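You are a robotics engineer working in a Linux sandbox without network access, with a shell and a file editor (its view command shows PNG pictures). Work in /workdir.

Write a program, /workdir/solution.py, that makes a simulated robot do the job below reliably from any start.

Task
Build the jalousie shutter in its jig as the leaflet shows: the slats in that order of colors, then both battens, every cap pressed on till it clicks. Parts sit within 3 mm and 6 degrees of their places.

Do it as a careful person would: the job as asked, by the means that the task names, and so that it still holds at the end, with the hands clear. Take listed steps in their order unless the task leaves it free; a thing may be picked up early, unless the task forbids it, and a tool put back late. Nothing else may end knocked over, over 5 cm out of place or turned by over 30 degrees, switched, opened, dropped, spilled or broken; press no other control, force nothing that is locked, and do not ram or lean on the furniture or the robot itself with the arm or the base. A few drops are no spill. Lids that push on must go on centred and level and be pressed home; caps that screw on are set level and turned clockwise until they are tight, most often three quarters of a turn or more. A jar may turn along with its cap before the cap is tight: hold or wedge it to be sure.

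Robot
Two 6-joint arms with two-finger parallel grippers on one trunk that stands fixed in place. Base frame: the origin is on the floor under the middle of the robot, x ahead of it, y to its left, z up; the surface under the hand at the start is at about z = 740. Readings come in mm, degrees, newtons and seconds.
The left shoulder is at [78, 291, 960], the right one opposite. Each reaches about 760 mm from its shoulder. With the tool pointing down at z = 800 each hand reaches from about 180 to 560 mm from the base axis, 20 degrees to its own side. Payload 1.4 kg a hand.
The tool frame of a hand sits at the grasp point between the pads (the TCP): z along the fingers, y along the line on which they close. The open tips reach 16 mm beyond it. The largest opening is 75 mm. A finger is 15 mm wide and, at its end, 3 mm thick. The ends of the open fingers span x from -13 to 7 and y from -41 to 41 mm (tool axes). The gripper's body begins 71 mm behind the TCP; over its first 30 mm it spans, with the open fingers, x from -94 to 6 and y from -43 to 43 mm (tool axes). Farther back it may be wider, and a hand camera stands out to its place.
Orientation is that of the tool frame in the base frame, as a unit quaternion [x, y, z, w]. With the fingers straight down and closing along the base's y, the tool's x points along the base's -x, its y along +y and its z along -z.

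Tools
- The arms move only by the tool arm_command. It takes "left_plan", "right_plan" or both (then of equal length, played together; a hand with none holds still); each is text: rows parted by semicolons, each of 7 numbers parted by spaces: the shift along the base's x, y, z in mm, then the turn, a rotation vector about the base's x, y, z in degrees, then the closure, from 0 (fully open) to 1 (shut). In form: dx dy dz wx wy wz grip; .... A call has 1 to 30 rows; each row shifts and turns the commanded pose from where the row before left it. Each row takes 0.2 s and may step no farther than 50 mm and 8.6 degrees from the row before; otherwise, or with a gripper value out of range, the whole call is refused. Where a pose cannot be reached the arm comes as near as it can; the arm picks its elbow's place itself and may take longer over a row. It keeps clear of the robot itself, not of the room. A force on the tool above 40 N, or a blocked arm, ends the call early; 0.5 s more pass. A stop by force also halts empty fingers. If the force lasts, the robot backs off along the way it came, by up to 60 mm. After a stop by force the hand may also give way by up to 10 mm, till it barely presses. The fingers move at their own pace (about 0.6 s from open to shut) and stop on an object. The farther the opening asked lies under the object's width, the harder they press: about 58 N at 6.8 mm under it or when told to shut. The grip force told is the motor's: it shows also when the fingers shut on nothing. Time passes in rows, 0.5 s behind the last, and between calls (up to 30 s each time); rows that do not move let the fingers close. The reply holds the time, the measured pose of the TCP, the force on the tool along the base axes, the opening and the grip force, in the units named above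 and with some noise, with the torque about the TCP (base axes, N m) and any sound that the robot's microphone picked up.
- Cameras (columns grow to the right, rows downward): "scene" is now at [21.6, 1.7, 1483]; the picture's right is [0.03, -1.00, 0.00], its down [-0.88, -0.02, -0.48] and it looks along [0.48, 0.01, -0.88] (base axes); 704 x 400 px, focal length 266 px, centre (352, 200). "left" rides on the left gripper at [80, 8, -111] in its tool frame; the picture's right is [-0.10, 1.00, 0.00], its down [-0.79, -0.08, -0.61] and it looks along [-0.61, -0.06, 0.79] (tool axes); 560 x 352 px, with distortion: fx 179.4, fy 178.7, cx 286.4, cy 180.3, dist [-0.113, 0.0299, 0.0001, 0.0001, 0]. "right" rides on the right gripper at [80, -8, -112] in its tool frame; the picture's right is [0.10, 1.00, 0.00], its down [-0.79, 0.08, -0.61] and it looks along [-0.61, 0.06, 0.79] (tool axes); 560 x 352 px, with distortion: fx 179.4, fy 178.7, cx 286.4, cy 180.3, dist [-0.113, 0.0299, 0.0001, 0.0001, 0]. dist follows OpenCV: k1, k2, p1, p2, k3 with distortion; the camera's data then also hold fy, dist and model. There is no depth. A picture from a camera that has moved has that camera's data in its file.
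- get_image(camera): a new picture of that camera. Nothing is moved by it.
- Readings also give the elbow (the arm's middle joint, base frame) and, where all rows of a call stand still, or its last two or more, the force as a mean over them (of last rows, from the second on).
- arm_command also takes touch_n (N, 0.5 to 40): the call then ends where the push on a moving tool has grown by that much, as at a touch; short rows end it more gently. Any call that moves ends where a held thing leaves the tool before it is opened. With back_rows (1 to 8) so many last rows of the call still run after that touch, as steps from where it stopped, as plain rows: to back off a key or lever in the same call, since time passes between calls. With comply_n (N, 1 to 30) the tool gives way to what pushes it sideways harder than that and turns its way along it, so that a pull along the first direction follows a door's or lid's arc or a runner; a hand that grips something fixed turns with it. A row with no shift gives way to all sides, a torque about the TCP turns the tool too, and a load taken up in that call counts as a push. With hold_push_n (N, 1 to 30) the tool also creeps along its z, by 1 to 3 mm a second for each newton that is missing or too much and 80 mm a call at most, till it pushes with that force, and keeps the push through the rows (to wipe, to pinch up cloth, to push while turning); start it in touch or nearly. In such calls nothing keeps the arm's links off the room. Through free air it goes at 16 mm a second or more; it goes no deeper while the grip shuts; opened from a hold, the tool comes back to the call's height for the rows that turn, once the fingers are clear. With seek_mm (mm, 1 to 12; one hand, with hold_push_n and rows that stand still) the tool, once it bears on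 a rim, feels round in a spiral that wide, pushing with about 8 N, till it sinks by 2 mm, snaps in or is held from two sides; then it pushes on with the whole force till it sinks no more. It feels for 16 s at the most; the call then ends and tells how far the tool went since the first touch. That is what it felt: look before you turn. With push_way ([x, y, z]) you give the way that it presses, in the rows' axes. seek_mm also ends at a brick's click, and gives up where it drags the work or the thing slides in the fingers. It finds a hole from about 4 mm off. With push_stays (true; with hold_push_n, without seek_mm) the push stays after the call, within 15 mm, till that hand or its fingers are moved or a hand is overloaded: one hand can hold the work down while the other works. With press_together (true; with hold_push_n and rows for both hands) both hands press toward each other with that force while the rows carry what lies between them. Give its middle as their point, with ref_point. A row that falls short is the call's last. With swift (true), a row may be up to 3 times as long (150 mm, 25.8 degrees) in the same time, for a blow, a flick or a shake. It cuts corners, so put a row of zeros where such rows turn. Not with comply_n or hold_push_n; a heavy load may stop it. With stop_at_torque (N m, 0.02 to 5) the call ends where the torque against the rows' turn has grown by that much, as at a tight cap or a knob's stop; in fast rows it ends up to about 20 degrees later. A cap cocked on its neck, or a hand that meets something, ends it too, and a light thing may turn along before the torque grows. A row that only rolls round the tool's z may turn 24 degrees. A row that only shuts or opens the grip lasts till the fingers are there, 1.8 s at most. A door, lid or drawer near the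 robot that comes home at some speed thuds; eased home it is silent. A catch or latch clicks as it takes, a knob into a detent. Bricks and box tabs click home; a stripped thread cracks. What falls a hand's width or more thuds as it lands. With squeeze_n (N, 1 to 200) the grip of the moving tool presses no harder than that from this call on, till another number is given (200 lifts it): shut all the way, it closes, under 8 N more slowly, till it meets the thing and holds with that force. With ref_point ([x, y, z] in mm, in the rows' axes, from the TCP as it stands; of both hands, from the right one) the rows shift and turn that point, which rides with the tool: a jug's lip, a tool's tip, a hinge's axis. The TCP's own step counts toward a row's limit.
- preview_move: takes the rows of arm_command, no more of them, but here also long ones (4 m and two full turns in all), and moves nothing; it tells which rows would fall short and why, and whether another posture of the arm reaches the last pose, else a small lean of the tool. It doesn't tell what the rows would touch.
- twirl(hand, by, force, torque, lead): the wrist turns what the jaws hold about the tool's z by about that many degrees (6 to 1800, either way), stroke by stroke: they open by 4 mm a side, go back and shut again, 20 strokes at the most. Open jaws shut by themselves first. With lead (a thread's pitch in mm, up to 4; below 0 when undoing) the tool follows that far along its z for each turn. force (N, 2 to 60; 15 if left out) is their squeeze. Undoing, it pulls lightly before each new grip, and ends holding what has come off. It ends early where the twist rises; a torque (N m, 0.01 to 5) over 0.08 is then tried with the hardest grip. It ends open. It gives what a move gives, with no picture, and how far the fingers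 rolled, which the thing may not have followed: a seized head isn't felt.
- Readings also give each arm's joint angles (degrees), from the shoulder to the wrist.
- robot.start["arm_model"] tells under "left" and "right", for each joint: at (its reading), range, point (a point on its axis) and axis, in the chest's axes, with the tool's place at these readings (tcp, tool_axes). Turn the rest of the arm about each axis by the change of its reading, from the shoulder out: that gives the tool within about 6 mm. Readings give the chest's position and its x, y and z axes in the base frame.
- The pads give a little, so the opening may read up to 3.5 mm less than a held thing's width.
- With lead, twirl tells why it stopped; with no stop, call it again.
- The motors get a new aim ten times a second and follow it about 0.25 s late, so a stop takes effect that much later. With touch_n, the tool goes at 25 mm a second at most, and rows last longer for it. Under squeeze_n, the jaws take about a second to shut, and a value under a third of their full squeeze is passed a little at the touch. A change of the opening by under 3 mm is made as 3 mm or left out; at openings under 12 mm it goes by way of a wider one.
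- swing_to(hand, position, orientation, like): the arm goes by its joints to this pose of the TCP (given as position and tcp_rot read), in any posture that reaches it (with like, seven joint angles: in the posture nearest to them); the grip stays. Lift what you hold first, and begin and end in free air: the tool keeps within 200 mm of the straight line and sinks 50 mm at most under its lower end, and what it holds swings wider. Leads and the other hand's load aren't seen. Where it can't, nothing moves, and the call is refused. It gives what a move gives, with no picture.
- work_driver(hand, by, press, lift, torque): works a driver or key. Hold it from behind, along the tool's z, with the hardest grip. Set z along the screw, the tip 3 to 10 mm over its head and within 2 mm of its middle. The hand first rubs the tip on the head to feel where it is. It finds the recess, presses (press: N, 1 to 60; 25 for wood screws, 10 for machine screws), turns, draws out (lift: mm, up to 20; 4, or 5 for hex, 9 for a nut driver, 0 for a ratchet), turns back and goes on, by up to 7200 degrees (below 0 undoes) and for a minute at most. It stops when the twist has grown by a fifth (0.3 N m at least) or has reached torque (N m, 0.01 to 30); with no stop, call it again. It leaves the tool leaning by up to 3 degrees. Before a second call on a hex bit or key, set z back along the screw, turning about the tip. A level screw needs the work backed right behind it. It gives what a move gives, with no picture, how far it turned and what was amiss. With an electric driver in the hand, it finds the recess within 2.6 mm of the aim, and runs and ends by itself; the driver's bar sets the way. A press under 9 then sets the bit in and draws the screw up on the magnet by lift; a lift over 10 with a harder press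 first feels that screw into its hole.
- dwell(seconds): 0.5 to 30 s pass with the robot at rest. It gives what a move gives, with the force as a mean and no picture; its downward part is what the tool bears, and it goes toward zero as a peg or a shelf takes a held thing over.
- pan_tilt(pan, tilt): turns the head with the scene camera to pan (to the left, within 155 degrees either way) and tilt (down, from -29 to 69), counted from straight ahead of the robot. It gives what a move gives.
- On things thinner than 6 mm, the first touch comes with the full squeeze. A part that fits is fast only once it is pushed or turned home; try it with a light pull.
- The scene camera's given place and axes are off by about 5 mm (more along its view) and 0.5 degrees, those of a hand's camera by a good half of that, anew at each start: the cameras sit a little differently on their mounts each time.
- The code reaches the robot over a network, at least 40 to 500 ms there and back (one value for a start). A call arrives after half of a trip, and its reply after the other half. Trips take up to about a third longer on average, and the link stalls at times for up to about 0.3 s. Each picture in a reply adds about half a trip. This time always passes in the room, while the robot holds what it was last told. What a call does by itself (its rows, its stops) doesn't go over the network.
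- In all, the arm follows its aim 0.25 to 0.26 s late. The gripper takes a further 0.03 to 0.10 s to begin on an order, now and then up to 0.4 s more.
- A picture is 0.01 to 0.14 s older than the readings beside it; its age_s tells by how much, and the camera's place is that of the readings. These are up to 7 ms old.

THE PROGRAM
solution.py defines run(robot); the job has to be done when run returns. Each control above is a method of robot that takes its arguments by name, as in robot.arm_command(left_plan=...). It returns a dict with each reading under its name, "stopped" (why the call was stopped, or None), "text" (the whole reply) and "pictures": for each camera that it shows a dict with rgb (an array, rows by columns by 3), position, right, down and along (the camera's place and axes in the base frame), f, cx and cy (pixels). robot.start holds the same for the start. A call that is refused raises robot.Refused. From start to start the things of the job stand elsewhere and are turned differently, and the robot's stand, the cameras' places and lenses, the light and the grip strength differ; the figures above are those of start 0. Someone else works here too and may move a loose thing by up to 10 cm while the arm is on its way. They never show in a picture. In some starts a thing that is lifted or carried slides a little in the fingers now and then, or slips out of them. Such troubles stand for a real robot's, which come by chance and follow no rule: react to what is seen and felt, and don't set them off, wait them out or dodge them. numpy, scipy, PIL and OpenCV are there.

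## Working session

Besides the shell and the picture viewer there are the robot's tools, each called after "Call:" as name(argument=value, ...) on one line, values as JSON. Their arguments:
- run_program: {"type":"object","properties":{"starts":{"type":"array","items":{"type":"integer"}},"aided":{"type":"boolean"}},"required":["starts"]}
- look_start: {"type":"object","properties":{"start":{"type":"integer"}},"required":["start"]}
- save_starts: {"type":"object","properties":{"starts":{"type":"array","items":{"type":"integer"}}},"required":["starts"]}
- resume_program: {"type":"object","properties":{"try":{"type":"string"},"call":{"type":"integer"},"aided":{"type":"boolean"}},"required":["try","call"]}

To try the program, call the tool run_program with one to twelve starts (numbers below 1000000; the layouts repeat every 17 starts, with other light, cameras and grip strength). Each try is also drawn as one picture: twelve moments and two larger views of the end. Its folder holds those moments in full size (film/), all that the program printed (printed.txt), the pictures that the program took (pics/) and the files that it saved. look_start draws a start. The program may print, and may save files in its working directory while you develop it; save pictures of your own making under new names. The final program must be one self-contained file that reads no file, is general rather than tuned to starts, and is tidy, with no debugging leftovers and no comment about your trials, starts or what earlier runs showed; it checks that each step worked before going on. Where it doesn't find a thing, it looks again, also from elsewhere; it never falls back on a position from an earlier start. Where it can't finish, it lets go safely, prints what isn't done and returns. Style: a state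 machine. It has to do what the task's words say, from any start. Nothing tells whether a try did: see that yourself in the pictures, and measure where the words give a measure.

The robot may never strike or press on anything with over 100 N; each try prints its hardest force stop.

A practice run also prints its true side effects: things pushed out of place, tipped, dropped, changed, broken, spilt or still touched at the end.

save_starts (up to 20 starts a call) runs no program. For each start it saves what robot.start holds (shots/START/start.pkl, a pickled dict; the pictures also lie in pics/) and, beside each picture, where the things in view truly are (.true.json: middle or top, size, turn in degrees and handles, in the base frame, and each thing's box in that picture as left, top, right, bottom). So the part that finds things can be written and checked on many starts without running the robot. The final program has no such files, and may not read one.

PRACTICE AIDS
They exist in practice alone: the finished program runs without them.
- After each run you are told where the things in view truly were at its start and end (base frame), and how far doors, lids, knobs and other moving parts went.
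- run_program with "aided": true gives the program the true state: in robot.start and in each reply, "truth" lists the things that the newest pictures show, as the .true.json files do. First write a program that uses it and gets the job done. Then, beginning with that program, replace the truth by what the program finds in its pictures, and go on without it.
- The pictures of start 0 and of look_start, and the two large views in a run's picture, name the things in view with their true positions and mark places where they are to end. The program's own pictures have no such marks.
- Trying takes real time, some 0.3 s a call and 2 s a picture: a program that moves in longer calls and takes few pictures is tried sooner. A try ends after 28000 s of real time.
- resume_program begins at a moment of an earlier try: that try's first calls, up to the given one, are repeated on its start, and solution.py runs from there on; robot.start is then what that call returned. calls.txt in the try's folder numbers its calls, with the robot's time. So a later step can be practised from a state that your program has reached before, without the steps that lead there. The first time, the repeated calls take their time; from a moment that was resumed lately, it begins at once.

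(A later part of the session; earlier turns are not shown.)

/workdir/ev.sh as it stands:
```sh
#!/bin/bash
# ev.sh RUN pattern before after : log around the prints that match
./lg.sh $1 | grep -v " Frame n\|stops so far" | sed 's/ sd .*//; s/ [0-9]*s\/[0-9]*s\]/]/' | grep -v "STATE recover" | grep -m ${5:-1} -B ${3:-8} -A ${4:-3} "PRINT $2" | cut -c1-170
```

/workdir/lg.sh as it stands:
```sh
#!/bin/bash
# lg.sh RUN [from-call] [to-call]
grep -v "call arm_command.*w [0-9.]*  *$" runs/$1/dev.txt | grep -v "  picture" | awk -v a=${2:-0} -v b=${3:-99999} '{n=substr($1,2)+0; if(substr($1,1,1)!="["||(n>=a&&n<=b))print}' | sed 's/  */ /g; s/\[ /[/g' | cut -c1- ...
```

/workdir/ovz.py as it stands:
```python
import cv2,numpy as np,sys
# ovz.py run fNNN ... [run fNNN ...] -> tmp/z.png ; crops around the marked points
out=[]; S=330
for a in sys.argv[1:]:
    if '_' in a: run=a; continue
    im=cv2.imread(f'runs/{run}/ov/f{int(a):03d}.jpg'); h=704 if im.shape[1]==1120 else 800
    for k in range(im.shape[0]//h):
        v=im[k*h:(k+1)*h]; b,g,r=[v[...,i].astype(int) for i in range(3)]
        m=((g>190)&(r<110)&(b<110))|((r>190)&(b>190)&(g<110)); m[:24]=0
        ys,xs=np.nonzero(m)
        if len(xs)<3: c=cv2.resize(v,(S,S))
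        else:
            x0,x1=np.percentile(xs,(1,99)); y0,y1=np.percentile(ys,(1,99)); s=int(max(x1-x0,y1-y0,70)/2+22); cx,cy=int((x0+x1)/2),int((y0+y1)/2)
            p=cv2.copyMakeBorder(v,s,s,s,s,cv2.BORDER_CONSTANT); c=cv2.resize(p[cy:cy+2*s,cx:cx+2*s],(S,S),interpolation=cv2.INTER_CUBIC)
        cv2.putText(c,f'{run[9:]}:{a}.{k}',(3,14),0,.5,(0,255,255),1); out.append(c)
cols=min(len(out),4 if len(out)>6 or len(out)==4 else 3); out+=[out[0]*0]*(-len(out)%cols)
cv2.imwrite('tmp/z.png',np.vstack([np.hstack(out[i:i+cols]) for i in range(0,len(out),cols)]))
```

Call:
run_program(starts=[117,118,122,123,124,126,128,110], aided=true)

```text
start 117: the program ran to its end; ended at 1522 s after 523 calls; force stops 0; side effects: none; picture: runs/029_start117/film.png
truly, at the start (base frame, mm): blue slat middle [515.0, 318.0, 771.0], turned -91.0 degrees; yellow slat middle [516.0, 478.0, 771.0], turned -91.0 degrees; red slat middle [515.0, 358.0, 771.0], turned -91.0 degrees; yellow slat middle [514.0, 278.0, 771.0], turned -91.0 degrees; blue slat middle [516.0, 438.0, 771.0], turned -91.0 degrees; red slat middle [516.0, 398.0, 771.0], turned -91.0 degrees; green batten middle [589.0, -181.0, 744.0], turned 4.0 degrees; green batten middle [641.0, -248.0, 744.0], turned 3.0 degrees; brass dome cap middle [365.0, -36.0, 747.0], turned 40.0 degrees; brass dome cap middle [374.0, -316.0, 747.0], turned 38.0 degrees; brass dome cap middle [396.0, -230.0, 747.0], turned 40.0 degrees; brass dome cap middle [431.0, -231.0, 747.0], turned 1.0 degrees; slat holder middle [515.0, 378.0, 751.0], turned -91.0 degrees; shutter frame middle [595.0, 30.0, 773.0], turned -90.0 degrees
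truly, at the end (base frame, mm): blue slat middle [595.0, 121.0, 765.0], turned -90.0 degrees; yellow slat middle [596.0, 13.0, 765.0], turned -90.0 degrees; red slat middle [595.0, -59.0, 765.0], turned 90.0 degrees; yellow slat middle [595.0, 85.0, 765.0], turned -90.0 degrees; blue slat middle [596.0, -23.0, 765.0], turned 90.0 degrees; red slat middle [596.0, 49.0, 765.0], turned -90.0 degrees; green batten middle [513.0, 30.0, 792.0], turned 90.0 degrees; green batten middle [679.0, 30.0, 792.0], turned -90.0 degrees; brass dome cap middle [513.0, 140.0, 803.0], turned 14.0 degrees; brass dome cap middle [678.0, 141.0, 803.0], turned 119.0 degrees; brass dome cap middle [513.0, -80.0, 803.0], turned -49.0 degrees; slat holder middle [516.0, 378.0, 751.0], turned -91.0 degrees
pick: the part is not where it was seen
the shutter is built
real 2234 s, robot 1522 s, calls 523

start 118: the program ran to its end; ended at 1470 s after 550 calls; force stops 1, the hardest at 40 N; side effects: none; picture: runs/029_start118/film.png
truly, at the start (base frame, mm): blue slat middle [459.0, 305.0, 771.0], turned -96.0 degrees; yellow slat middle [475.0, 464.0, 771.0], turned -96.0 degrees; red slat middle [463.0, 344.0, 771.0], turned -96.0 degrees; yellow slat middle [455.0, 265.0, 771.0], turned -96.0 degrees; blue slat middle [471.0, 424.0, 771.0], turned -96.0 degrees; red slat middle [467.0, 384.0, 771.0], turned -96.0 degrees; green batten middle [744.0, -195.0, 744.0], turned -1.0 degrees; green batten middle [550.0, -292.0, 744.0], turned -172.0 degrees; brass dome cap middle [581.0, -446.0, 747.0], turned -20.0 degrees; brass dome cap middle [413.0, -394.0, 747.0], turned 104.0 degrees; brass dome cap middle [511.0, -411.0, 747.0], turned 136.0 degrees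; brass dome cap middle [362.0, -71.0, 747.0], turned -29.0 degrees; slat holder middle [465.0, 364.0, 751.0], turned -96.0 degrees; shutter frame middle [595.0, 30.0, 773.0], turned -90.0 degrees
truly, at the end (base frame, mm): blue slat middle [596.0, -23.0, 765.0], turned -90.0 degrees; yellow slat middle [595.0, 13.0, 765.0], turned -90.0 degrees; red slat middle [595.0, -59.0, 765.0], turned 90.0 degrees; yellow slat middle [595.0, 85.0, 765.0], turned -90.0 degrees; blue slat middle [596.0, 121.0, 765.0], turned -90.0 degrees; red slat middle [596.0, 49.0, 765.0], turned -90.0 degrees; green batten middle [513.0, 30.0, 792.0], turned 90.0 degrees; green batten middle [678.0, 31.0, 792.0], turned -90.0 degrees; brass dome cap middle [678.0, -80.0, 803.0], turned -10.0 degrees; brass dome cap middle [513.0, 140.0, 803.0], turned -116.0 degrees; brass dome cap middle [513.0, -80.0, 803.0], turned -177.0 degrees; brass dome cap middle [678.0, 140.0, 803.0], turned 79.0 degrees; slat holder middle [465.0, 364.0, 751.0], turned -96.0 degrees
insert: the far batten does not go in
insert: stopped in row 12 (left hand): the force on the tool passed its limit at 40 N (the readings are from after the stop); the commanded pose is now the measured one
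examine: the part is not where it was seen
present: the part is not seen in the hand
align: the part is not seen in the hand
the shutter is built
real 2306 s, robot 1470 s, calls 550

start 122: the program ran to its end; ended at 1614 s after 630 calls; force stops 0; side effects: none; picture: runs/029_start122/film.png
truly, at the start (base frame, mm): blue slat middle [446.0, 404.0, 771.0], turned -101.0 degrees; yellow slat middle [476.0, 561.0, 771.0], turned -101.0 degrees; red slat middle [454.0, 443.0, 771.0], turned -101.0 degrees; yellow slat middle [439.0, 364.0, 771.0], turned -101.0 degrees; blue slat middle [468.0, 522.0, 771.0], turned -101.0 degrees; red slat middle [461.0, 482.0, 771.0], turned -101.0 degrees; green batten middle [628.0, -76.0, 744.0], turned 3.0 degrees; green batten middle [535.0, -160.0, 744.0], turned -2.0 degrees; brass dome cap middle [547.0, -259.0, 747.0], turned 142.0 degrees; brass dome cap middle [773.0, -267.0, 747.0], turned 26.0 degrees; brass dome cap middle [328.0, -125.0, 747.0], turned -122.0 degrees; brass dome cap middle [767.0, -178.0, 747.0], turned 177.0 degrees; shutter frame middle [595.0, 130.0, 773.0], turned -90.0 degrees; slat holder middle [457.0, 463.0, 751.0], turned -101.0 degrees
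truly, at the end (base frame, mm): blue slat middle [595.0, 220.0, 765.0], turned -90.0 degrees; yellow slat middle [594.0, 112.0, 765.0], turned -90.0 degrees; red slat middle [594.0, 148.0, 765.0], turned -90.0 degrees; yellow slat middle [594.0, 184.0, 765.0], turned -90.0 degrees; blue slat middle [593.0, 76.0, 765.0], turned -90.0 degrees; red slat middle [593.0, 40.0, 765.0], turned -90.0 degrees; green batten middle [512.0, 130.0, 792.0], turned 90.0 degrees; green batten middle [677.0, 129.0, 792.0], turned 90.0 degrees; brass dome cap middle [677.0, 239.0, 803.0], turned -22.0 degrees; brass dome cap middle [512.0, 20.0, 803.0], turned 80.0 degrees; brass dome cap middle [677.0, 19.0, 803.0], turned -33.0 degrees; brass dome cap middle [512.0, 240.0, 803.0], turned -148.0 degrees; slat holder middle [457.0, 462.0, 751.0], turned -100.0 degrees; yellow fork post middle [650.0, -675.0, 835.0], turned -90.0 degrees
insert: the far batten does not go in
insert: the far batten does not go in
insert: the near batten does not go in
align: the part is not seen in the hand
present: the part is not seen in the hand
the shutter is built
real 2490 s, robot 1614 s, calls 630

start 123: the program ran to its end; ended at 1597 s after 613 calls; force stops 0; side effects: none; picture: runs/029_start123/film.png
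truly, at the start (base frame, mm): blue slat middle [423.0, 426.0, 771.0], turned -127.0 degrees; yellow slat middle [520.0, 553.0, 771.0], turned -127.0 degrees; red slat middle [447.0, 458.0, 771.0], turned -127.0 degrees; yellow slat middle [399.0, 395.0, 771.0], turned -127.0 degrees; blue slat middle [496.0, 522.0, 771.0], turned -127.0 degrees; red slat middle [472.0, 490.0, 771.0], turned -127.0 degrees; green batten middle [381.0, -308.0, 744.0], turned -178.0 degrees; green batten middle [429.0, -130.0, 744.0], turned 179.0 degrees; brass dome cap middle [628.0, -338.0, 747.0], turned -180.0 degrees; brass dome cap middle [574.0, -198.0, 747.0], turned -137.0 degrees; brass dome cap middle [375.0, -9.0, 747.0], turned 62.0 degrees; shutter frame middle [595.0, 130.0, 773.0], turned -90.0 degrees; slat holder middle [459.0, 474.0, 751.0], turned -127.0 degrees
truly, at the end (base frame, mm): blue slat middle [595.0, 76.0, 765.0], turned -90.0 degrees; yellow slat middle [594.0, 112.0, 765.0], turned -90.0 degrees; red slat middle [594.0, 40.0, 765.0], turned -90.0 degrees; yellow slat middle [594.0, 184.0, 765.0], turned -90.0 degrees; blue slat middle [594.0, 220.0, 765.0], turned -90.0 degrees; red slat middle [594.0, 148.0, 765.0], turned -90.0 degrees; green batten middle [511.0, 129.0, 792.0], turned 90.0 degrees; green batten middle [677.0, 129.0, 792.0], turned 90.0 degrees; brass dome cap middle [512.0, 239.0, 803.0], turned -103.0 degrees; brass dome cap middle [677.0, 239.0, 803.0], turned 23.0 degrees; brass dome cap middle [512.0, 19.0, 803.0], turned -46.0 degrees; slat holder middle [459.0, 474.0, 751.0], turned -127.0 degrees; yellow fork post middle [650.0, -675.0, 835.0], turned -90.0 degrees
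pick: stopped in row 8 (right hand): the held thing left the tool; the commanded pose is now the measured one
insert: the near batten does not go in
present: the part is not seen in the hand
align: the part is not seen in the hand
present: the part is not seen in the hand
align: the part is not seen in the hand
the shutter is built
real 2413 s, robot 1597 s, calls 613

start 124: the program ran to its end; ended at 1517 s after 594 calls; force stops 0; side effects: none; picture: runs/029_start124/film.png
truly, at the start (base frame, mm): blue slat middle [508.0, 323.0, 771.0], turned -77.0 degrees; yellow slat middle [471.0, 479.0, 771.0], turned -77.0 degrees; red slat middle [499.0, 362.0, 771.0], turned -77.0 degrees; yellow slat middle [517.0, 284.0, 771.0], turned -77.0 degrees; blue slat middle [481.0, 440.0, 771.0], turned -77.0 degrees; red slat middle [490.0, 401.0, 771.0], turned -77.0 degrees; green batten middle [548.0, -175.0, 744.0], turned 171.0 degrees; green batten middle [697.0, -286.0, 744.0], turned -175.0 degrees; brass dome cap middle [591.0, -397.0, 747.0], turned -122.0 degrees; brass dome cap middle [627.0, -456.0, 747.0], turned 86.0 degrees; brass dome cap middle [544.0, -408.0, 747.0], turned 21.0 degrees; brass dome cap middle [669.0, -384.0, 747.0], turned 29.0 degrees; slat holder middle [494.0, 381.0, 751.0], turned -77.0 degrees; shutter frame middle [595.0, 30.0, 773.0], turned -90.0 degrees
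truly, at the end (base frame, mm): blue slat middle [596.0, -23.0, 765.0], turned 90.0 degrees; yellow slat middle [596.0, 85.0, 765.0], turned -90.0 degrees; red slat middle [595.0, -59.0, 765.0], turned 90.0 degrees; yellow slat middle [596.0, 13.0, 765.0], turned -90.0 degrees; blue slat middle [594.0, 121.0, 765.0], turned -90.0 degrees; red slat middle [596.0, 49.0, 765.0], turned -90.0 degrees; green batten middle [513.0, 30.0, 792.0], turned -90.0 degrees; green batten middle [678.0, 29.0, 792.0], turned -90.0 degrees; brass dome cap middle [513.0, -80.0, 803.0], turned -64.0 degrees; brass dome cap middle [678.0, -80.0, 803.0], turned 119.0 degrees; brass dome cap middle [678.0, 140.0, 803.0], turned -148.0 degrees; brass dome cap middle [513.0, 140.0, 803.0], turned 86.0 degrees; slat holder middle [494.0, 381.0, 751.0], turned -77.0 degrees
pick: the part is not where it was seen
align: the hand has no room with the part as it sits
align: the part is not seen in the hand
present: the part is not seen in the hand
the shutter is built
real 2248 s, robot 1517 s, calls 594

start 126: the program ran to its end; ended at 1992 s after 655 calls; force stops 0; side effects: none; picture: runs/029_start126/film.png
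truly, at the start (base frame, mm): blue slat middle [391.0, 206.0, 771.0], turned -127.0 degrees; yellow slat middle [488.0, 333.0, 771.0], turned -127.0 degrees; red slat middle [416.0, 237.0, 771.0], turned -127.0 degrees; yellow slat middle [367.0, 174.0, 771.0], turned -127.0 degrees; blue slat middle [464.0, 301.0, 771.0], turned -127.0 degrees; red slat middle [440.0, 269.0, 771.0], turned -127.0 degrees; green batten middle [587.0, -317.0, 744.0], turned -5.0 degrees; green batten middle [441.0, -448.0, 744.0], turned -9.0 degrees; brass dome cap middle [460.0, -564.0, 747.0], turned 65.0 degrees; brass dome cap middle [671.0, -414.0, 747.0], turned -39.0 degrees; slat holder middle [428.0, 253.0, 751.0], turned -127.0 degrees
truly, at the end (base frame, mm): blue slat middle [594.0, -123.0, 765.0], turned -90.0 degrees; yellow slat middle [596.0, -15.0, 765.0], turned 90.0 degrees; red slat middle [595.0, -159.0, 765.0], turned 90.0 degrees; yellow slat middle [596.0, -87.0, 765.0], turned 90.0 degrees; blue slat middle [594.0, 21.0, 765.0], turned -90.0 degrees; red slat middle [596.0, -51.0, 765.0], turned 90.0 degrees; green batten middle [677.0, -71.0, 792.0], turned 90.0 degrees; green batten middle [512.0, -70.0, 792.0], turned 90.0 degrees; brass dome cap middle [677.0, 40.0, 803.0], turned 98.0 degrees; brass dome cap middle [512.0, 40.0, 803.0], turned 62.0 degrees; brass dome cap middle [678.0, -180.0, 803.0], turned -16.0 degrees; slat holder middle [428.0, 253.0, 751.0], turned -127.0 degrees
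insert: the far batten does not go in
insert: the far batten does not go in
the shutter is built
real 3031 s, robot 1992 s, calls 655

start 128: the program ran to its end; ended at 1919 s after 692 calls; force stops 0; side effects: none; picture: runs/029_start128/film.png
truly, at the start (base frame, mm): blue slat middle [461.0, 226.0, 771.0], turned -109.0 degrees; yellow slat middle [513.0, 377.0, 771.0], turned -109.0 degrees; red slat middle [474.0, 264.0, 771.0], turned -109.0 degrees; yellow slat middle [448.0, 188.0, 771.0], turned -109.0 degrees; blue slat middle [500.0, 339.0, 771.0], turned -109.0 degrees; red slat middle [487.0, 301.0, 771.0], turned -109.0 degrees; green batten middle [454.0, -53.0, 744.0], turned -92.0 degrees; green batten middle [697.0, -294.0, 744.0], turned 6.0 degrees; brass dome cap middle [573.0, -478.0, 747.0], turned -127.0 degrees; brass dome cap middle [492.0, -270.0, 747.0], turned -147.0 degrees; brass dome cap middle [626.0, -210.0, 747.0], turned -63.0 degrees; brass dome cap middle [756.0, -379.0, 747.0], turned 20.0 degrees; slat holder middle [481.0, 283.0, 751.0], turned -109.0 degrees
truly, at the end (base frame, mm): blue slat middle [646.0, 71.0, 765.0], turned 90.0 degrees; yellow slat middle [646.0, -37.0, 765.0], turned 90.0 degrees; red slat middle [646.0, -1.0, 765.0], turned 90.0 degrees; yellow slat middle [646.0, 35.0, 765.0], turned -90.0 degrees; blue slat middle [646.0, -73.0, 765.0], turned 90.0 degrees; red slat middle [646.0, -109.0, 765.0], turned -90.0 degrees; green batten middle [728.0, -20.0, 792.0], turned -90.0 degrees; green batten middle [563.0, -21.0, 792.0], turned 90.0 degrees; brass dome cap middle [563.0, -130.0, 803.0], turned -88.0 degrees; brass dome cap middle [728.0, 90.0, 803.0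], turned -6.0 degrees; brass dome cap middle [728.0, -130.0, 803.0], turned -86.0 degrees; brass dome cap middle [563.0, 90.0, 803.0], turned 92.0 degrees; slat holder middle [481.0, 283.0, 751.0], turned -109.0 degrees
insert: slat 6 does not go in
insert: slat 6 has not gone in at both ends
hand_over: stopped in row 4 (left hand): the held thing left the tool; the commanded pose is now the measured one
present: the part is not seen in the hand
the shutter is built
real 2954 s, robot 1919 s, calls 692

start 110: the program ran to its end; ended at 1728 s after 586 calls; force stops 0; side effects: none; picture: runs/029_start110/film.png
truly, at the start (base frame, mm): blue slat middle [545.0, 358.0, 771.0], turned -103.0 degrees; yellow slat middle [581.0, 514.0, 771.0], turned -103.0 degrees; red slat middle [554.0, 397.0, 771.0], turned -103.0 degrees; yellow slat middle [536.0, 319.0, 771.0], turned -103.0 degrees; blue slat middle [572.0, 475.0, 771.0], turned -103.0 degrees; red slat middle [563.0, 436.0, 771.0], turned -103.0 degrees; green batten middle [660.0, -173.0, 744.0], turned -2.0 degrees; green batten middle [668.0, -309.0, 744.0], turned 22.0 degrees; brass dome cap middle [355.0, -200.0, 747.0], turned -159.0 degrees; brass dome cap middle [291.0, -320.0, 747.0], turned -150.0 degrees; brass dome cap middle [295.0, -77.0, 747.0], turned 88.0 degrees; brass dome cap middle [460.0, -341.0, 747.0], turned 77.0 degrees; shutter frame middle [545.0, 80.0, 773.0], turned -90.0 degrees; slat holder middle [558.0, 417.0, 751.0], turned -103.0 degrees
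truly, at the end (base frame, mm): blue slat middle [545.0, 170.0, 765.0], turned -90.0 degrees; yellow slat middle [545.0, 62.0, 765.0], turned -90.0 degrees; red slat middle [545.0, 98.0, 765.0], turned -90.0 degrees; yellow slat middle [545.0, 134.0, 765.0], turned -90.0 degrees; blue slat middle [546.0, 26.0, 765.0], turned -90.0 degrees; red slat middle [545.0, -10.0, 765.0], turned -90.0 degrees; green batten middle [627.0, 79.0, 792.0], turned 90.0 degrees; green batten middle [463.0, 79.0, 792.0], turned 90.0 degrees; brass dome cap middle [463.0, -31.0, 803.0], turned 118.0 degrees; brass dome cap middle [463.0, 189.0, 803.0], turned 125.0 degrees; brass dome cap middle [628.0, 190.0, 803.0], turned -147.0 degrees; slat holder middle [558.0, 417.0, 751.0], turned -103.0 degrees; yellow fork post middle [600.0, -725.0, 835.0], turned -90.0 degrees
present: the part is not seen in the hand
present: the part is not seen in the hand
align: the part is not seen in the hand
align: the part is not seen in the hand
the shutter is built
real 2567 s, robot 1728 s, calls 586
```

```bash
cd /workdir; grep -c leant runs/029*/dev.txt; ./ev.sh 029_start118 "insert: the far" 22 24 | cut -c1-150
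```

```text
runs/029_start110/dev.txt:0
runs/029_start117/dev.txt:0
runs/029_start118/dev.txt:0
runs/029_start122/dev.txt:0
runs/029_start123/dev.txt:0
runs/029_start124/dev.txt:0
runs/029_start126/dev.txt:0
runs/029_start128/dev.txt:0
[287] settled left [0.2 0.54 -0.69 -0.13 -0.06 0.04] q [16. -11. 103. 23. 56. 31.]
[290] line end right [0.16 -0.75 -0.61 -0.1 0.06 0.09]
[291] STATE carry the far batten left
[291] STATE present the far batten left
[295] f180 Batten n=170 share=0.83 merit=0.67 [(76, 106), (94, 98)] moved [-1.25 1.21 -0.38 0.22 -0.3 0.04]
[295] f181 Batten n=170 share=0.83 merit=0.66 [(77, 106), (93, 98)] moved [-1.43 1.24 -0.39 0.22 -0.49 0.16]
[295] f182 Batten n=169 share=0.83 merit=0.65 [(76, 106), (94, 98)] moved [-1.48 1.25 -0.39 0.22 -0.52 0.2 ]
[295] locate True [82. -0.6 95.2] truth err [0. -0.6 0.2] in berth axes [-0.63 0.49 43.74 -0.69 -0.4 -0.2 ]
[295] STATE align the far batten left
[297] settled left [0.45 -0.68 0.84 -0.1 -0.06 0.07] q [-5. 95. 39. -49. 19. 93.]
[299] f184 Batten n=179 share=0.85 merit=0.68 [(87, 112), (91, 98)] moved [-0.34 0.92 -0.13 0.02 -0.31 0.08]
[299] f185 Batten n=180 share=0.86 merit=0.69 [(88, 112), (92, 98)] moved [-0.55 1.2 -0.16 0.03 -0.51 0.27]
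[299] f186 Batten n=180 share=0.86 merit=0.69 [(88, 112), (92, 98)] moved [-0.56 1.21 -0.16 0.03 -0.55 0.29]
[299] locate True [82.4 -1.6 73. ] truth err [1.4 -0.6 0. ] in berth axes [-1.55 0.13 21.53 -0.35 0.04 -0.08]
[301] settled left [0.06 0.35 0.93 -0.06 -0.1 0.1 ] q [-5. 95. 39. -48. 19. 92.]
[303] f188 Batten n=177 share=0.84 merit=0.66 [(87, 112), (90, 98)] moved [0.53 0.33 0.06 -0.02 -0.22 0.13]
[303] f189 Batten n=175 share=0.83 merit=0.65 [(84, 112), (91, 98)] moved [0.81 0.54 0.05 -0.01 -0.13 0.02]
[303] f190 Batten n=175 share=0.83 merit=0.65 [(84, 112), (91, 98)] moved [0.78 0.57 0.05 -0.01 -0.14 0.04]
[303] locate True [83.1 -0.2 73.2] truth err [1.1 -0.2 0.2] in berth axes [-0.22 -0.61 21.65 -0.18 0.12 0.02]
[305] settled left [0.23 -0.36 0.29 0.04 -0.1 -0.11] q [-5. 95. 38. -47. 19. 92.]
[305] STATE insert the far batten left
[306] line end left [0.27 0.23 7.04 -0.43 -0.21 0.08]
[306] PRINT insert: the far batten does not go in
[307] line end left [-1.85 -0.19 -2.17 -0.02 0.24 -0.05]
[307] STATE carry the far batten left
[307] STATE present the far batten left
[312] f193 Batten n=163 share=0.78 merit=0.61 [(74, 112), (87, 98)] moved [-0.08 -1.13 0.01 0.04 -0.13 -0.2 ]
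[312] f194 Batten n=163 share=0.78 merit=0.61 [(74, 112), (85, 98)] moved [-0.01 -1.2 0.01 0.04 -0.21 -0.21]
[312] f195 Batten n=168 share=0.77 merit=0.61 [(33, 112), (94, 107)] moved [-0.28 -1.2 0.11 0.01 -0.83 -0.12]
[312] locate True [81.4 -1.7 91.9] truth err [0.4 0.3 -0.1] in berth axes [-1.74 1.06 40.39 0.32 -0.13 -0.33]
[312] STATE align the far batten left
[313] settled left [0.5 -0.2 -0.2 0.17 -0.07 -0.03] q [-5. 95. 39. -47. 19. 92.]
[315] f197 Batten n=179 share=0.86 merit=0.71 [(89, 111), (90, 98)] moved [-1.33 0.78 -0.16 0.04 0.08 -0.13]
[315] f198 Batten n=179 share=0.86 merit=0.71 [(89, 111), (88, 98)] moved [-1.6 1.06 -0.12 0.03 -0.04 -0.03]
[315] f199 Batten n=179 share=0.86 merit=0.71 [(89, 111), (88, 98)] moved [-1.65 1.11 -0.11 0.03 -0.06 -0.03]
[315] locate True [82.3 -1. 71.7] truth err [0.3 0. -0.3] in berth axes [-0.99 0.22 20.19 0.3 -0.11 -0.16]
[317] settled left [-0.24 0.05 0.45 0.01 -0.17 0.07] q [-5. 95. 39. -48. 19. 92.]
[319] f201 Batten n=179 share=0.86 merit=0.58 [(86, 112), (93, 97)] moved [0.81 0.08 0.21 -0.06 -0.21 0.26]
[319] f202 Batten n=180 share=0.86 merit=0.72 [(89, 112), (90, 97)] moved [0.92 -0.71 0.2 -0.05 -0.36 0.25]
[319] f203 Batten n=181 share=0.87 merit=0.72 [(89, 112), (91, 97)] moved [0.93 -0.72 0.2 -0.04 -0.38 0.25]
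[319] locate True [83.9 -2.1 72.3] truth err [0.9 -1.1 -0.7] in berth axes [-2.1 -1.41 20.79 -0.45 0.06 0.24]
[320] settled left [0.09 -0.02 0.25 -0.01 -0.08 -0.31] q [-5. 95. 37. -46. 19. 92.]
[322] f205 Batten n=189 share=0.87 merit=0.67 [(90, 112), (99, 106)] moved [0.53 0.3 0.03 0.01 -0.37 0.04]
[322] f206 Batten n=178 share=0.85 merit=0.71 [(89, 112), (89, 97)] moved [0.77 0.35 -0.02 0.01 -0.01 -0.06]
[322] f207 Batten n=179 share=0.86 merit=0.71 [(90, 112), (89, 97)] moved [0.77 0.36 -0.02 0.01 -0.01 -0.06]
[322] locate True [82.8 -1.3 72.5] truth err [1.8 -1.3 -0.5] in berth axes [-1.28 -0.3 21.03 -0.38 0.06 -0.36]
[323] settled left [0.3 -0.1 0.14 -0.13 -0.12 0. ] q [-5. 95. 38. -47. 19. 92.]
```

```bash
cd /workdir; for r in runs/029*; do echo $r; grep "PRINT\|STATE \(press\|present\|relay\|hand_over\)" $r/dev.txt | grep -v "slat\|leaflet" | sed 's/\[\([0-9]*\) [^]]*\]/\1/; s/STATE //; s/the //g; s/PRINT/!/; s/part is //; s/ left/L/; s/ right/R/; s/hand_over/HO/; s/ batten//; s/cap /c/; s/present/pt/' | tr '\n' ';' | cut -c1-1100; echo; done
```

```text
runs/029_start110
257 HO farR;271 pt farL;303 pt nearR;352 pt c1R;357 ! pt: not seen in hand;357 pt c1R;368 press c1R;389 pt c2L;404 press c2L;428 pt c3R;432 ! pt: not seen in hand;432 pt c3R;437 ! pt: not seen in hand;437 pt c3R;447 ! align: not seen in hand;448 relay c3R;468 pt c3R;475 ! align: not seen in hand;476 pt c3R;488 press c3R;510 pt c4R;518 ! align: not seen in hand;519 pt c4R;531 ! align: not seen in hand;532 pt c4R;543 ! align: not seen in hand;545 relay c4R;565 pt c4L;576 press c4L;586 ! shutter is built;

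runs/029_start117
266 HO farR;280 HO farL;293 pt farR;323 pt nearR;359 ! pick: not where it was seen;375 pt c1R;384 press c1R;388 press c1R;393 press c1R;402 press c1R;426 pt c2L;440 press c2L;449 press c2L;472 pt c3R;483 press c3R;505 pt c4R;513 press c4R;523 ! shutter is built;

runs/029_start118
278 HO farR;291 pt farL;306 ! insert: far does not go in;307 pt farL;327 ! insert: stopped in row 12 (left hand): force on tool passed its limit at 40 N (readings are from after stop); commanded pose is now measured one;328 pt farL;360 pt nearR;394 pt c1R;403 press c1R;425 pt c2L;439 press c2L;456 ! examine: not where it was seen;470 pt c3R;475 ! pt: not seen in hand;475 pt c3R;491 press c3R;515 pt c4R;527 ! align: not seen in hand;528 pt c4R;539 press c4R;550 ! shutter is built;

runs/029_start122
268 HO farR;283 pt farL;302 ! insert: far does not go in;303 pt farL;331 ! insert: far does not go in;332 HO farL;346 pt farR;378 pt nearR;393 ! insert: near does not go in;394 pt nearR;430 pt c1L;442 press c1L;447 press c1L;470 relay c2R;489 pt c2L;498 press c2L;502 press c2L;506 press c2L;513 press c2L;542 pt c3R;550 ! align: not seen in hand;551 pt c3R;556 ! pt: not seen in hand;556 pt c3R;575 press c3R;597 pt c4R;610 press c4R;614 press c4R;621 press c4R;630 ! shutter is built;

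runs/029_start123
285 HO farL;299 pt farR;343 ! pick: stopped in row 8 (right hand): held thingL tool; commanded pose is now measured one;356 HO nearR;370 pt nearL;383 ! insert: near does not go in;384 pt nearL;420 pt c1L;435 press c1L;458 pt c2L;470 press c2L;492 pt c3R;496 ! pt: not seen in hand;496 pt c3R;505 ! align: not seen in hand;506 pt c3R;511 ! pt: not seen in hand;511 relay c3R;533 pt c3L;551 press c3L;575 pt c4R;584 ! align: not seen in hand;585 pt c4R;590 ! pt: not seen in hand;591 pt c4R;601 press c4R;613 ! shutter is built;

runs/029_start124
260 ! pick: not where it was seen;272 HO farR;286 HO farL;299 pt farR;330 pt nearR;345 ! align: hand has no room with part as it sits;346 HO nearR;360 pt nearL;403 pt c1R;411 press c1R;432 relay c2R;452 pt c2L;469 press c2L;475 press c2L;498 pt c3R;509 press c3R;515 press c3R;523 press c3R;527 ! align: not seen in hand;528 pt c3R;535 ! pt: not seen in hand;535 pt c3R;548 press c3R;570 pt c4R;580 press c4R;584 press c4R;594 ! shutter is built;

runs/029_start126
324 HO farR;337 HO farL;350 pt farR;365 ! insert: far does not go in;366 pt farR;384 ! insert: far does not go in;385 pt farR;398 ! insert: far does not go in;399 HO farR;413 HO farL;426 pt farR;438 ! insert: far does not go in;439 pt farR;460 ! insert: far does not go in;461 pt farR;496 pt nearR;529 pt c1R;539 press c1R;562 pt c2R;573 press c2R;599 pt c3R;606 press c3R;627 pt c4R;635 press c4R;645 press c4R;655 ! shutter is built;

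runs/029_start128
402 HO farL;412 ! HO: stopped in row 4 (left hand): held thingL tool; commanded pose is now measured one;429 HO farL;446 pt farR;490 pt nearR;536 pt c1R;548 press c1R;573 relay c2R;592 pt c2L;596 ! pt: not seen in hand;596 pt c2L;611 press c2L;633 pt c3R;642 press c3R;665 pt c4R;675 press c4R;682 press c4R;692 ! shutter is built;
```

```bash
cd /workdir; for r in 029_start110 029_start123 029_start118 029_start122 029_start124 029_start128; do echo $r; ./lg.sh $r | sed 's/ sd .*//; s/ [0-9]*s\/[0-9]*s\]/]/' | grep -B3 "PRINT.*not seen in" | grep "Cap n" | cut -c1-110 | awk 'NR%2==1'; done
```

```text
029_start110
[357] f216 Cap n=15 share=0.37 merit=0.25 [(2, 21), (13, 20)] moved [-0.61 -0.36 0.78 0.08 -0.12 0.01]
[432] f265 Cap n=17 share=0.53 merit=0.36 [(3, 18), (14, 14)] moved [-0.37 -0.67 2.16 0.02 -0.12 0. ]
[437] f271 Cap n=14 share=0.41 merit=0.27 [(0, 20), (14, 14)] moved [0.4 0.4 1.19 0.02 0.02 -0.01]
[447] f282 Cap n=15 share=0.42 merit=0.29 [(5, 24), (9, 12)] moved [-0.13 -0.1 0.02 0.07 0.03 -0.01]
[475] f303 Cap n=17 share=0.44 merit=0.31 [(8, 23), (8, 16)] moved [-0.2 0.06 -0.27 0.08 0.01 -0.01]
[518] f340 Cap n=15 share=0.54 merit=0.36 [(0, 12), (15, 16)] moved [-0.17 0.16 0.2 -0.04 -0.07 0.01]
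[531] f351 Cap n=20 share=0.48 merit=0.34 [(4, 24), (16, 18)] moved [-0.22 0.07 -0.34 -0.01 -0.02 0.01]
[543] f366 Cap n=19 share=0.54 merit=0.39 [(4, 19), (15, 16)] moved [0.02 0.06 -0.16 -0.03 -0.02 -0.02]
029_start123
[496] f317 Cap n=17 share=0.52 merit=0.39 [(11, 27), (6, 6)] moved [1.51 1.85 1.01 0.1 -0.02 0.01]
[505] f328 Cap n=15 share=0.47 merit=0.32 [(4, 16), (11, 16)] moved [0.15 -0.2 -0.23 0.02 -0.02 -0. ]
[511] f334 Cap n=14 share=0.45 merit=0.34 [(9, 25), (6, 6)] moved [0.28 0.04 -0.11 -0. 0.09 0.03]
[584] f377 Cap n=15 share=0.42 merit=0.28 [(3, 16), (12, 20)] moved [-0.13 -0.09 -0.76 -0.03 -0.05 -0.01]
[590] f383 Cap n=25 share=0.53 merit=0.38 [(5, 27), (19, 20)] moved [-1.29 -1.87 0.01 0.13 -0.05 0.01]
029_start118
[475] f310 Cap n=15 share=0.39 merit=0.26 [(1, 24), (14, 14)] moved [0.61 0.19 -0.37 0.02 0.08 -0.01]
[527] f338 Cap n=16 share=0.53 merit=0.36 [(0, 12), (16, 18)] moved [-0.19 -0.13 -0.85 0.05 0.02 0. ]
029_start122
[550] f345 Cap n=12 share=0.44 merit=0.31 [(9, 24), (3, 3)] moved [-0.06 -0.46 0.05 -0.01 0.02 0. ]
[556] f351 Cap n=20 share=0.47 merit=0.34 [(10, 23), (10, 20)] moved [-0.31 -0.5 0.13 0.2 0.11 -0.02]
029_start124
[527] f338 Cap n=17 share=0.49 merit=0.36 [(11, 21), (6, 14)] moved [0.02 -0.07 0.01 0.03 0.03 -0.01]
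[535] f344 Cap n=21 share=0.54 merit=0.36 [(6, 23), (15, 16)] moved [-1.01 0.66 0.61 0.16 -0.1 -0. ]
029_start128
[596] f359 Cap n=23 share=0.53 merit=0.43 [(10, 23), (12, 20)] moved [-0.23 0.5 0.81 0. -0.08 0.01]
```

```bash
cd /workdir; cat src/b_see.py
```

```text
# ---------------------------------------------------------------- pictures

# Hue, its tolerance, and the saturation from which a colour counts in full.
HUES = {'red': (3, 12, 0.5), 'yellow': (48, 10, 0.55), 'blue': (218, 22, 0.35), 'green': (143, 20, 0.24),
        'brass': (42, 22, 0.45)}
# How far an edge is off in a picture (pixels) and in the model (mm), and how much a whole outline swells (pixels).
NOISE, ROUGHNESS, FRINGE = 0.7, 0.4, 0.4


def sample(image, pixels):
    where = pixels.reshape(len(pixels), -1, 2).astype(np.float32)
    values = cv2.remap(image, where[..., 0], where[..., 1], cv2.INTER_LINEAR, borderMode=cv2.BORDER_REPLICATE)
    return values.reshape(pixels.shape[:-1] + image.shape[2:])


def white_balanced(rgb):
    pixels = rgb[::4, ::4].reshape(-1, 3) + 1
    greys = pixels[(pixels.min(1) > 0.75 * pixels.max(1)) & (pixels.min(1) > 50)]
    return rgb / np.median(greys / greys.mean(1, keepdims=True), 0) if len(greys) > 200 else rgb


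class Lens:
    def __init__(self, picture):
        self.focal = np.array([picture['f'], picture.get('fy', picture['f'])], float)
        self.centre = np.array([picture['cx'], picture['cy']], float)
        self.distortion = np.array(picture.get('dist', np.zeros(5)), float)
        self.size = np.array(picture['rgb'].shape[1::-1])

    def pixels(self, points):
        """Where points, given in the camera's axes, appear."""
        flat = points[..., :2] / np.maximum(points[..., 2:], 1.0)
        square = np.minimum((flat ** 2).sum(-1, keepdims=True), 25.0)
        k1, k2, p1, p2, k3 = self.distortion
        skew = 2 * flat[..., :1] * flat[..., 1:] * (p1, p2) + (square + 2 * flat ** 2) * (p2, p1)
        return (flat * (1 + square * (k1 + square * (k2 + square * k3))) + skew) * self.focal + self.centre

    def rays(self, pixels):
        if not len(pixels):
            return np.zeros((0, 3))
        flat = (np.asarray(pixels, float).reshape(-1, 1, 2) - self.centre) / self.focal
        flat = cv2.undistortPointsIter(flat, np.eye(3), self.distortion, None, None, (cv2.TERM_CRITERIA_COUNT, 30, 0))
        return unit(np.c_[flat[:, 0], np.ones(len(flat))])

    def covers(self, points, border=4):
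        pixels = self.pixels(points)
        return (points[..., Z] > 15) & (pixels > border).all(-1) & (pixels < self.size - 1 - border).all(-1)


def camera_pose(picture):
    pose = shift(*picture['position'])
    axes = np.array([picture['right'], picture['down'], picture['along']], float).T
    pose[:3, :3] = Rotation.from_matrix(axes).as_matrix()
    return pose


def hidden(points, eye, things, grown):
    result = np.zeros(len(points), bool)
    for thing in things:
        back = inverse(thing.pose)
        local, local_eye = carry(back, points), carry(back, eye[None])[0]
        for solid in thing.solids:
            result |= solid.hides(local, local_eye, grown)
    return result


class View:
    """A camera at a pose, the robot's parts that may be in its way, and its picture once it is taken."""

    def __init__(self, lens, pose, robot_parts, rgb=None):
        self.lens, self.pose, self.robot_parts, self.shades = lens, pose, robot_parts, {}
        if rgb is not None:
            self.rgb = white_balanced(np.asarray(rgb, np.float32))
            self.hue, saturation, value = cv2.split(cv2.cvtColor(self.rgb, cv2.COLOR_RGB2HSV))
            self.saturation = saturation * value / (value + 8)

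    def shade(self, colour):
        """An image that rises by about one from the surroundings into a thing of this colour."""
        if colour not in self.shades:
            if colour not in HUES:
                self.shades[colour] = {'white': self.rgb.min(2) / 20, 'black': self.rgb.max(2) / -30,
                                       'bronze': self.rgb[..., 2] / -20}[colour]
            else:
                hue, tolerance, full = HUES[colour]
                off = np.abs((self.hue - hue + 180) % 360 - 180)
                self.shades[colour] = (np.clip((tolerance - off) / 5 + 1, 0, 1)
                                       * np.clip(self.saturation / full * 1.6 - 0.6, 0, 1.3))
        return self.shades[colour]

    def project(self, points):
        return self.lens.pixels(carry(inverse(self.pose), points))

    def on_level(self, pixels, height):
        """Where the rays through these pixels meet a level plane."""
        rays, eye = self.lens.rays(pixels) @ self.pose[:3, :3].T, self.pose[:3, 3]
        return eye + rays * (height - eye[Z]) / np.minimum(rays[:, Z:], -1e-3)

    def shows(self, points, others):
        eye = self.pose[:3, 3]
        return (self.lens.covers(carry(inverse(self.pose), points))
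                & ~hidden(points, eye, others, 0.5) & ~hidden(points, eye, self.robot_parts, 1.5))

    def before_yellow(self, points, things):
        """Tells which points have a yellow slat in the frame behind them; brass does not stand out from it."""
        eye = self.pose[:3, 3]
        top, floor = (eye + (points - eye) * (height - eye[Z]) / np.minimum(points[:, Z:] - eye[Z], -1.0)
                      for height in (TABLE + FRAME_TOP, TABLE + FRAME_TOP / 2))
        yellow, green = ([thing for thing in things if thing.colour == colour] for colour in ('yellow', 'green'))
        return hidden(floor, eye, yellow, 3.0) & ~hidden(top, eye, green, -1.5)


class Edges:
    """The edge points of a thing that a view should show."""

    def __init__(self, view, thing, things):
        self.view, self.thing = view, thing
        rows = thing.edges(carry(inverse(thing.pose), view.pose[None, :3, 3])[0])
        points, eye = carry(thing.pose, rows[:, 0]), view.pose[:3, 3]
        shown = (view.shows(points, [other for other in things if other is not thing])
                 & ~hidden(points, eye, [thing], -0.2 - 0.3 * thing.rounding))
        rows = rows[shown & ~view.before_yellow(points, things) if isinstance(thing, Cap) else shown]
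        self.points = carry(thing.pose, rows[:, 0])
        self.pixels = view.project(self.points)
        slopes = np.stack([(view.project(self.points + 0.01 * axis) - self.pixels) * 100 for axis in np.eye(3)], 2)
        tangent, inward = (np.einsum('nij,nj->ni', slopes, rows[:, k] @ thing.pose[:3, :3].T) for k in (1, 2))
        self.tangents = unit(tangent)
        self.normals = self.tangents[:, ::-1] * (-1, 1)
        self.normals *= np.sign((self.normals * inward).sum(1))[:, None]
        self.gradients = np.einsum('ni,nij->nj', self.normals, slopes)
        self.tolerances = np.hypot(NOISE, ROUGHNESS * norm(self.gradients))
        self.offsets = self.trust = np.zeros(len(rows))

    def slopes(self, mover):
        """How the points move along their normals, in pixels, as the thing or the camera moves."""
        lever = np.cross(self.points - mover.pose[:3, 3], self.gradients) * np.radians(1)
        return np.c_[self.gradients, lever] * (-1 if mover is self.view else 1)

    def search(self, reach):
        """Finds the picture's edge near each point, along its normal."""
        if not len(self.points):
            return self
        steps = np.arange(-np.ceil(reach) - 3, np.ceil(reach) + 3.1, 0.5)
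        pixels = (self.pixels[:, None, None] + self.normals[:, None, None] * steps[:, None, None]
                  + self.tangents[:, None, None] * np.array([-0.8, 0, 0.8])[:, None])
        colours = sample(self.view.rgb, pixels).mean(2)
        shade = sample(self.view.shade(self.thing.colour), pixels).mean(2)
        change = colours[:, 2:] - colours[:, :-2]
        change = norm(change[:, :-2] + 2 * change[:, 1:-1] + change[:, 2:]) / 7
        before, peak, after, steps = change[:, :-2], change[:, 1:-1], change[:, 2:], steps[3:-3]
        trust = np.clip(shade[:, 5:-1] - shade[:, :-6], 0, 1) * np.clip(peak / 8 - 0.25, 0, 1)
        trust *= (peak >= before) & (peak > after)
        best = np.arange(len(trust)), (trust * np.sqrt(peak) * np.exp(-0.5 * (steps / reach) ** 2)).argmax(1)
        bend = np.minimum(before[best] - 2 * peak[best] + after[best], -1e-6)
        self.offsets = steps[best[1]] + np.clip(0.25 * (before[best] - after[best]) / bend, -0.5, 0.5)
        self.trust = trust[best]
        return self


def spread(mover, sizes, about=None):
    """The covariance of a pose that may be off by these shifts and turns, along the axes of `about`."""
    about = shift(*mover.pose[:3, 3]) if about is None else about
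    axes, slopes = about[:3, :3], np.zeros((6, 6))
    slopes[:3, :3] = slopes[3:, 3:] = axes
    slopes[:3, 3:] = np.cross(axes.T, mover.pose[:3, 3] - about[:3, 3]).T * np.radians(1)
    return slopes @ np.diag(np.square(sizes)) @ slopes.T


def blur(mover, pairs, things, covariance):
    """By how many pixels the edges may be off."""
    slopes = np.vstack([Edges(view, thing, things).slopes(mover) for view, thing in pairs])
    return np.sqrt(np.percentile(((slopes @ covariance) * slopes).sum(1), 80)) if len(slopes) else 0.0


class Fit:
    """Moves a thing or a camera until the pictured edges agree with the model's.

    `pairs` lists the views and things to compare, and `covariance` tells how far the pose may be off.
    `share` is the part of the edges that agree; `merit` also heeds the direction that has the least support;
    `surprise` tells by how many standard deviations the pose has moved.
    """

    def __init__(self, mover, pairs, things, covariance, guess=np.zeros(6)):
        start, prior = mover.pose, block_diag(inverse(covariance), np.eye(len(pairs)) / FRINGE ** 2)
        mover.pose = moved(start, guess)
        reach = np.clip(blur(mover, pairs, things, covariance) * 1.5, 2, 8)
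        for radius in [*np.geomspace(reach, 1.5, 2 + int(np.log(reach) * 2.5)), 1.5]:
            self.edges = [Edges(view, thing, things).search(radius) for view, thing in pairs]
            offsets, trust, tolerances = (np.concatenate([getattr(edges, name) for edges in self.edges])
                                          for name in ('offsets', 'trust', 'tolerances'))
            fringes = np.eye(len(pairs)).repeat([len(edges.points) for edges in self.edges], 0)
            slopes = np.c_[np.vstack([edges.slopes(mover) for edges in self.edges]), fringes] / tolerances[:, None]
            misses = offsets = offsets / tolerances
            pull = prior[:, :6] @ difference(mover.pose, start)
            for _ in range(5):
                weights = trust / (1 + (1.5 * misses / radius) ** 2) ** 2
                normal = slopes.T @ (slopes * weights[:, None]) + prior
                step = np.linalg.solve(normal, slopes.T @ (weights * offsets) + pull)
                misses = offsets - slopes @ step
            mover.pose = moved(mover.pose, step[:6])
        self.pose, self.covariance = mover.pose, inverse(normal)[:6, :6]
        self.information, self.pull = inverse(self.covariance) - prior[:6, :6], slopes[:, :6].T @ (weights * misses)
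        agree = (np.abs(misses) < 1.15) & (trust > 0.25)
        self.count, self.share = int(agree.sum()), agree.sum() / max(len(agree), 1)
        support = eigvalsh(slopes[agree].T @ slopes[agree] + prior / 20, slopes.T @ slopes + prior / 20)
        self.merit, change = (2 * self.share + support[0]) / 3, difference(start, mover.pose)
        self.surprise = np.sqrt(change @ prior[:6, :6] @ change)


def best_fit(mover, pairs, things, covariance, enough, tries):
    """Fits from the given pose and, until a fit has `enough` merit, from other likely ones."""
    start, best, chance = mover.pose, None, np.random.default_rng(0)
    for attempt in range(tries):
        mover.pose = start
        fit = Fit(mover, pairs, things, covariance, chance.multivariate_normal(np.zeros(6), covariance) * (attempt > 0))
        if best is None or fit.count * fit.merit ** 2 > best.count * best.merit ** 2:
            best = fit
        if best.merit >= enough:
            break
    mover.pose = best.pose
    return best


def hollowness(view, cap, things):
    """How much a dark hole speaks for a cap's mouth being where its pose has it; zero if the mouth is not shown."""
    rings = carry(cap.pose @ turn(Z, np.arange(0.0, 360.0, 20.0)), MOUTH + grid((1.0, 5.8), (0,), (0,)))
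    if unit(view.pose[:3, 3] - cap.place()) @ cap.pose[:3, Z] > -0.35 or not view.shows(rings[:, 0], things).all():
        return 0.0
    hole, ring = sample(view.rgb, view.project(rings))[..., :2].mean(2).T
    return np.clip(0.75 - np.percentile(hole, 25) / (np.percentile(ring, 20) + 1), -0.2, 0.3)


def find_attitude(cap, views, things):
    """Finds whether a cap stands, lies, or rests on its dome."""
    heading, tilt = np.vstack([(0, 0), (0, 180), grid(np.arange(0, 360, 20), (90,))]).T
    height = np.where(tilt == 90, CAP_RADIUS, CAP_HEIGHT / 2)
    others, scores, poses = [thing for thing in things if thing is not cap], [], []
    for cap.pose in shift(*cap.place()[:2], TABLE + height) @ turn(Z, heading) @ turn(Y, tilt):
        fit = Fit(cap, [(view, cap) for view in views], things, spread(cap, (1.5, 1.5, 0.5, 0.3, 0.3, 6)))
        scores.append(fit.share + sum(hollowness(view, cap, others) for view in views) + 0.05 * cap.stands())
        poses.append(fit.pose)
    cap.pose = poses[np.argmax(scores)]
    return scores


def turn_to_frame(view, frame, things, swing):
    """Turns a camera, by up to `swing` about each axis, to where the frame's edges lie best."""
    edges = Edges(view, frame, things)
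    if not len(edges.points):
        return
    light = cv2.GaussianBlur(view.rgb.min(2), (0, 0), 1.5)
    rise = np.dstack([cv2.Sobel(light, cv2.CV_32F, 1, 0), cv2.Sobel(light, cv2.CV_32F, 0, 1)]) / 8
    coarse, fine = np.arange(-swing, swing + 0.1, 1.5), np.arange(-swing, swing + 0.1, 0.6)
    turns = grid(fine, fine, coarse) @ view.pose[:3, :3].T
    flow = np.stack([edges.pixels - view.project(carry(moved(view.pose, np.r_[0, 0, 0, axis]) @ inverse(view.pose),
                                                       edges.points)) for axis in np.eye(3)])
    scores = []
    for part in np.array_split(turns, 8):
        found = sample(rise, edges.pixels + np.tensordot(part, flow, 1))
        scores.append(np.tanh(((found * edges.normals).sum(2) - np.abs((found * edges.tangents).sum(2))) / 4).sum(1))
    view.pose = moved(view.pose, np.r_[0, 0, 0, turns[np.concatenate(scores).argmax()]])


def sweep(view, thing, things, reach, step, yaws=(0.0,), width=1.2):
    """Slides and turns a thing on the table to where its outline stands out most; tells how much it does."""
    steps = np.arange(-reach, reach + 0.1, step)
    offsets, shade = grid(steps, steps, (0,)), view.shade(thing.colour)
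    start, best = thing.pose, (0.0, thing.pose)
    for yaw in yaws:
        thing.pose = moved(start, (0, 0, 0, 0, 0, yaw))
        edges = Edges(view, thing, things)
        few = slice(None, None, len(edges.points) // 70 + 1)
        if len(edges.points) > 5:
            pixels, across = view.project(edges.points[few] + offsets[:, None]), edges.normals[few] * width
            scores = np.clip(sample(shade, pixels + across) - sample(shade, pixels - across), -0.5, 1).mean(1)
            if scores.max() > best[0]:
                best = scores.max(), shift(*offsets[scores.argmax()]) @ thing.pose
    thing.pose = best[1]
    return best[0]
```

```bash
cd /workdir; python3 ovz.py 029_start110 216 271 340 029_start123 317 383 029_start118 310
```

```text
(no output)
```

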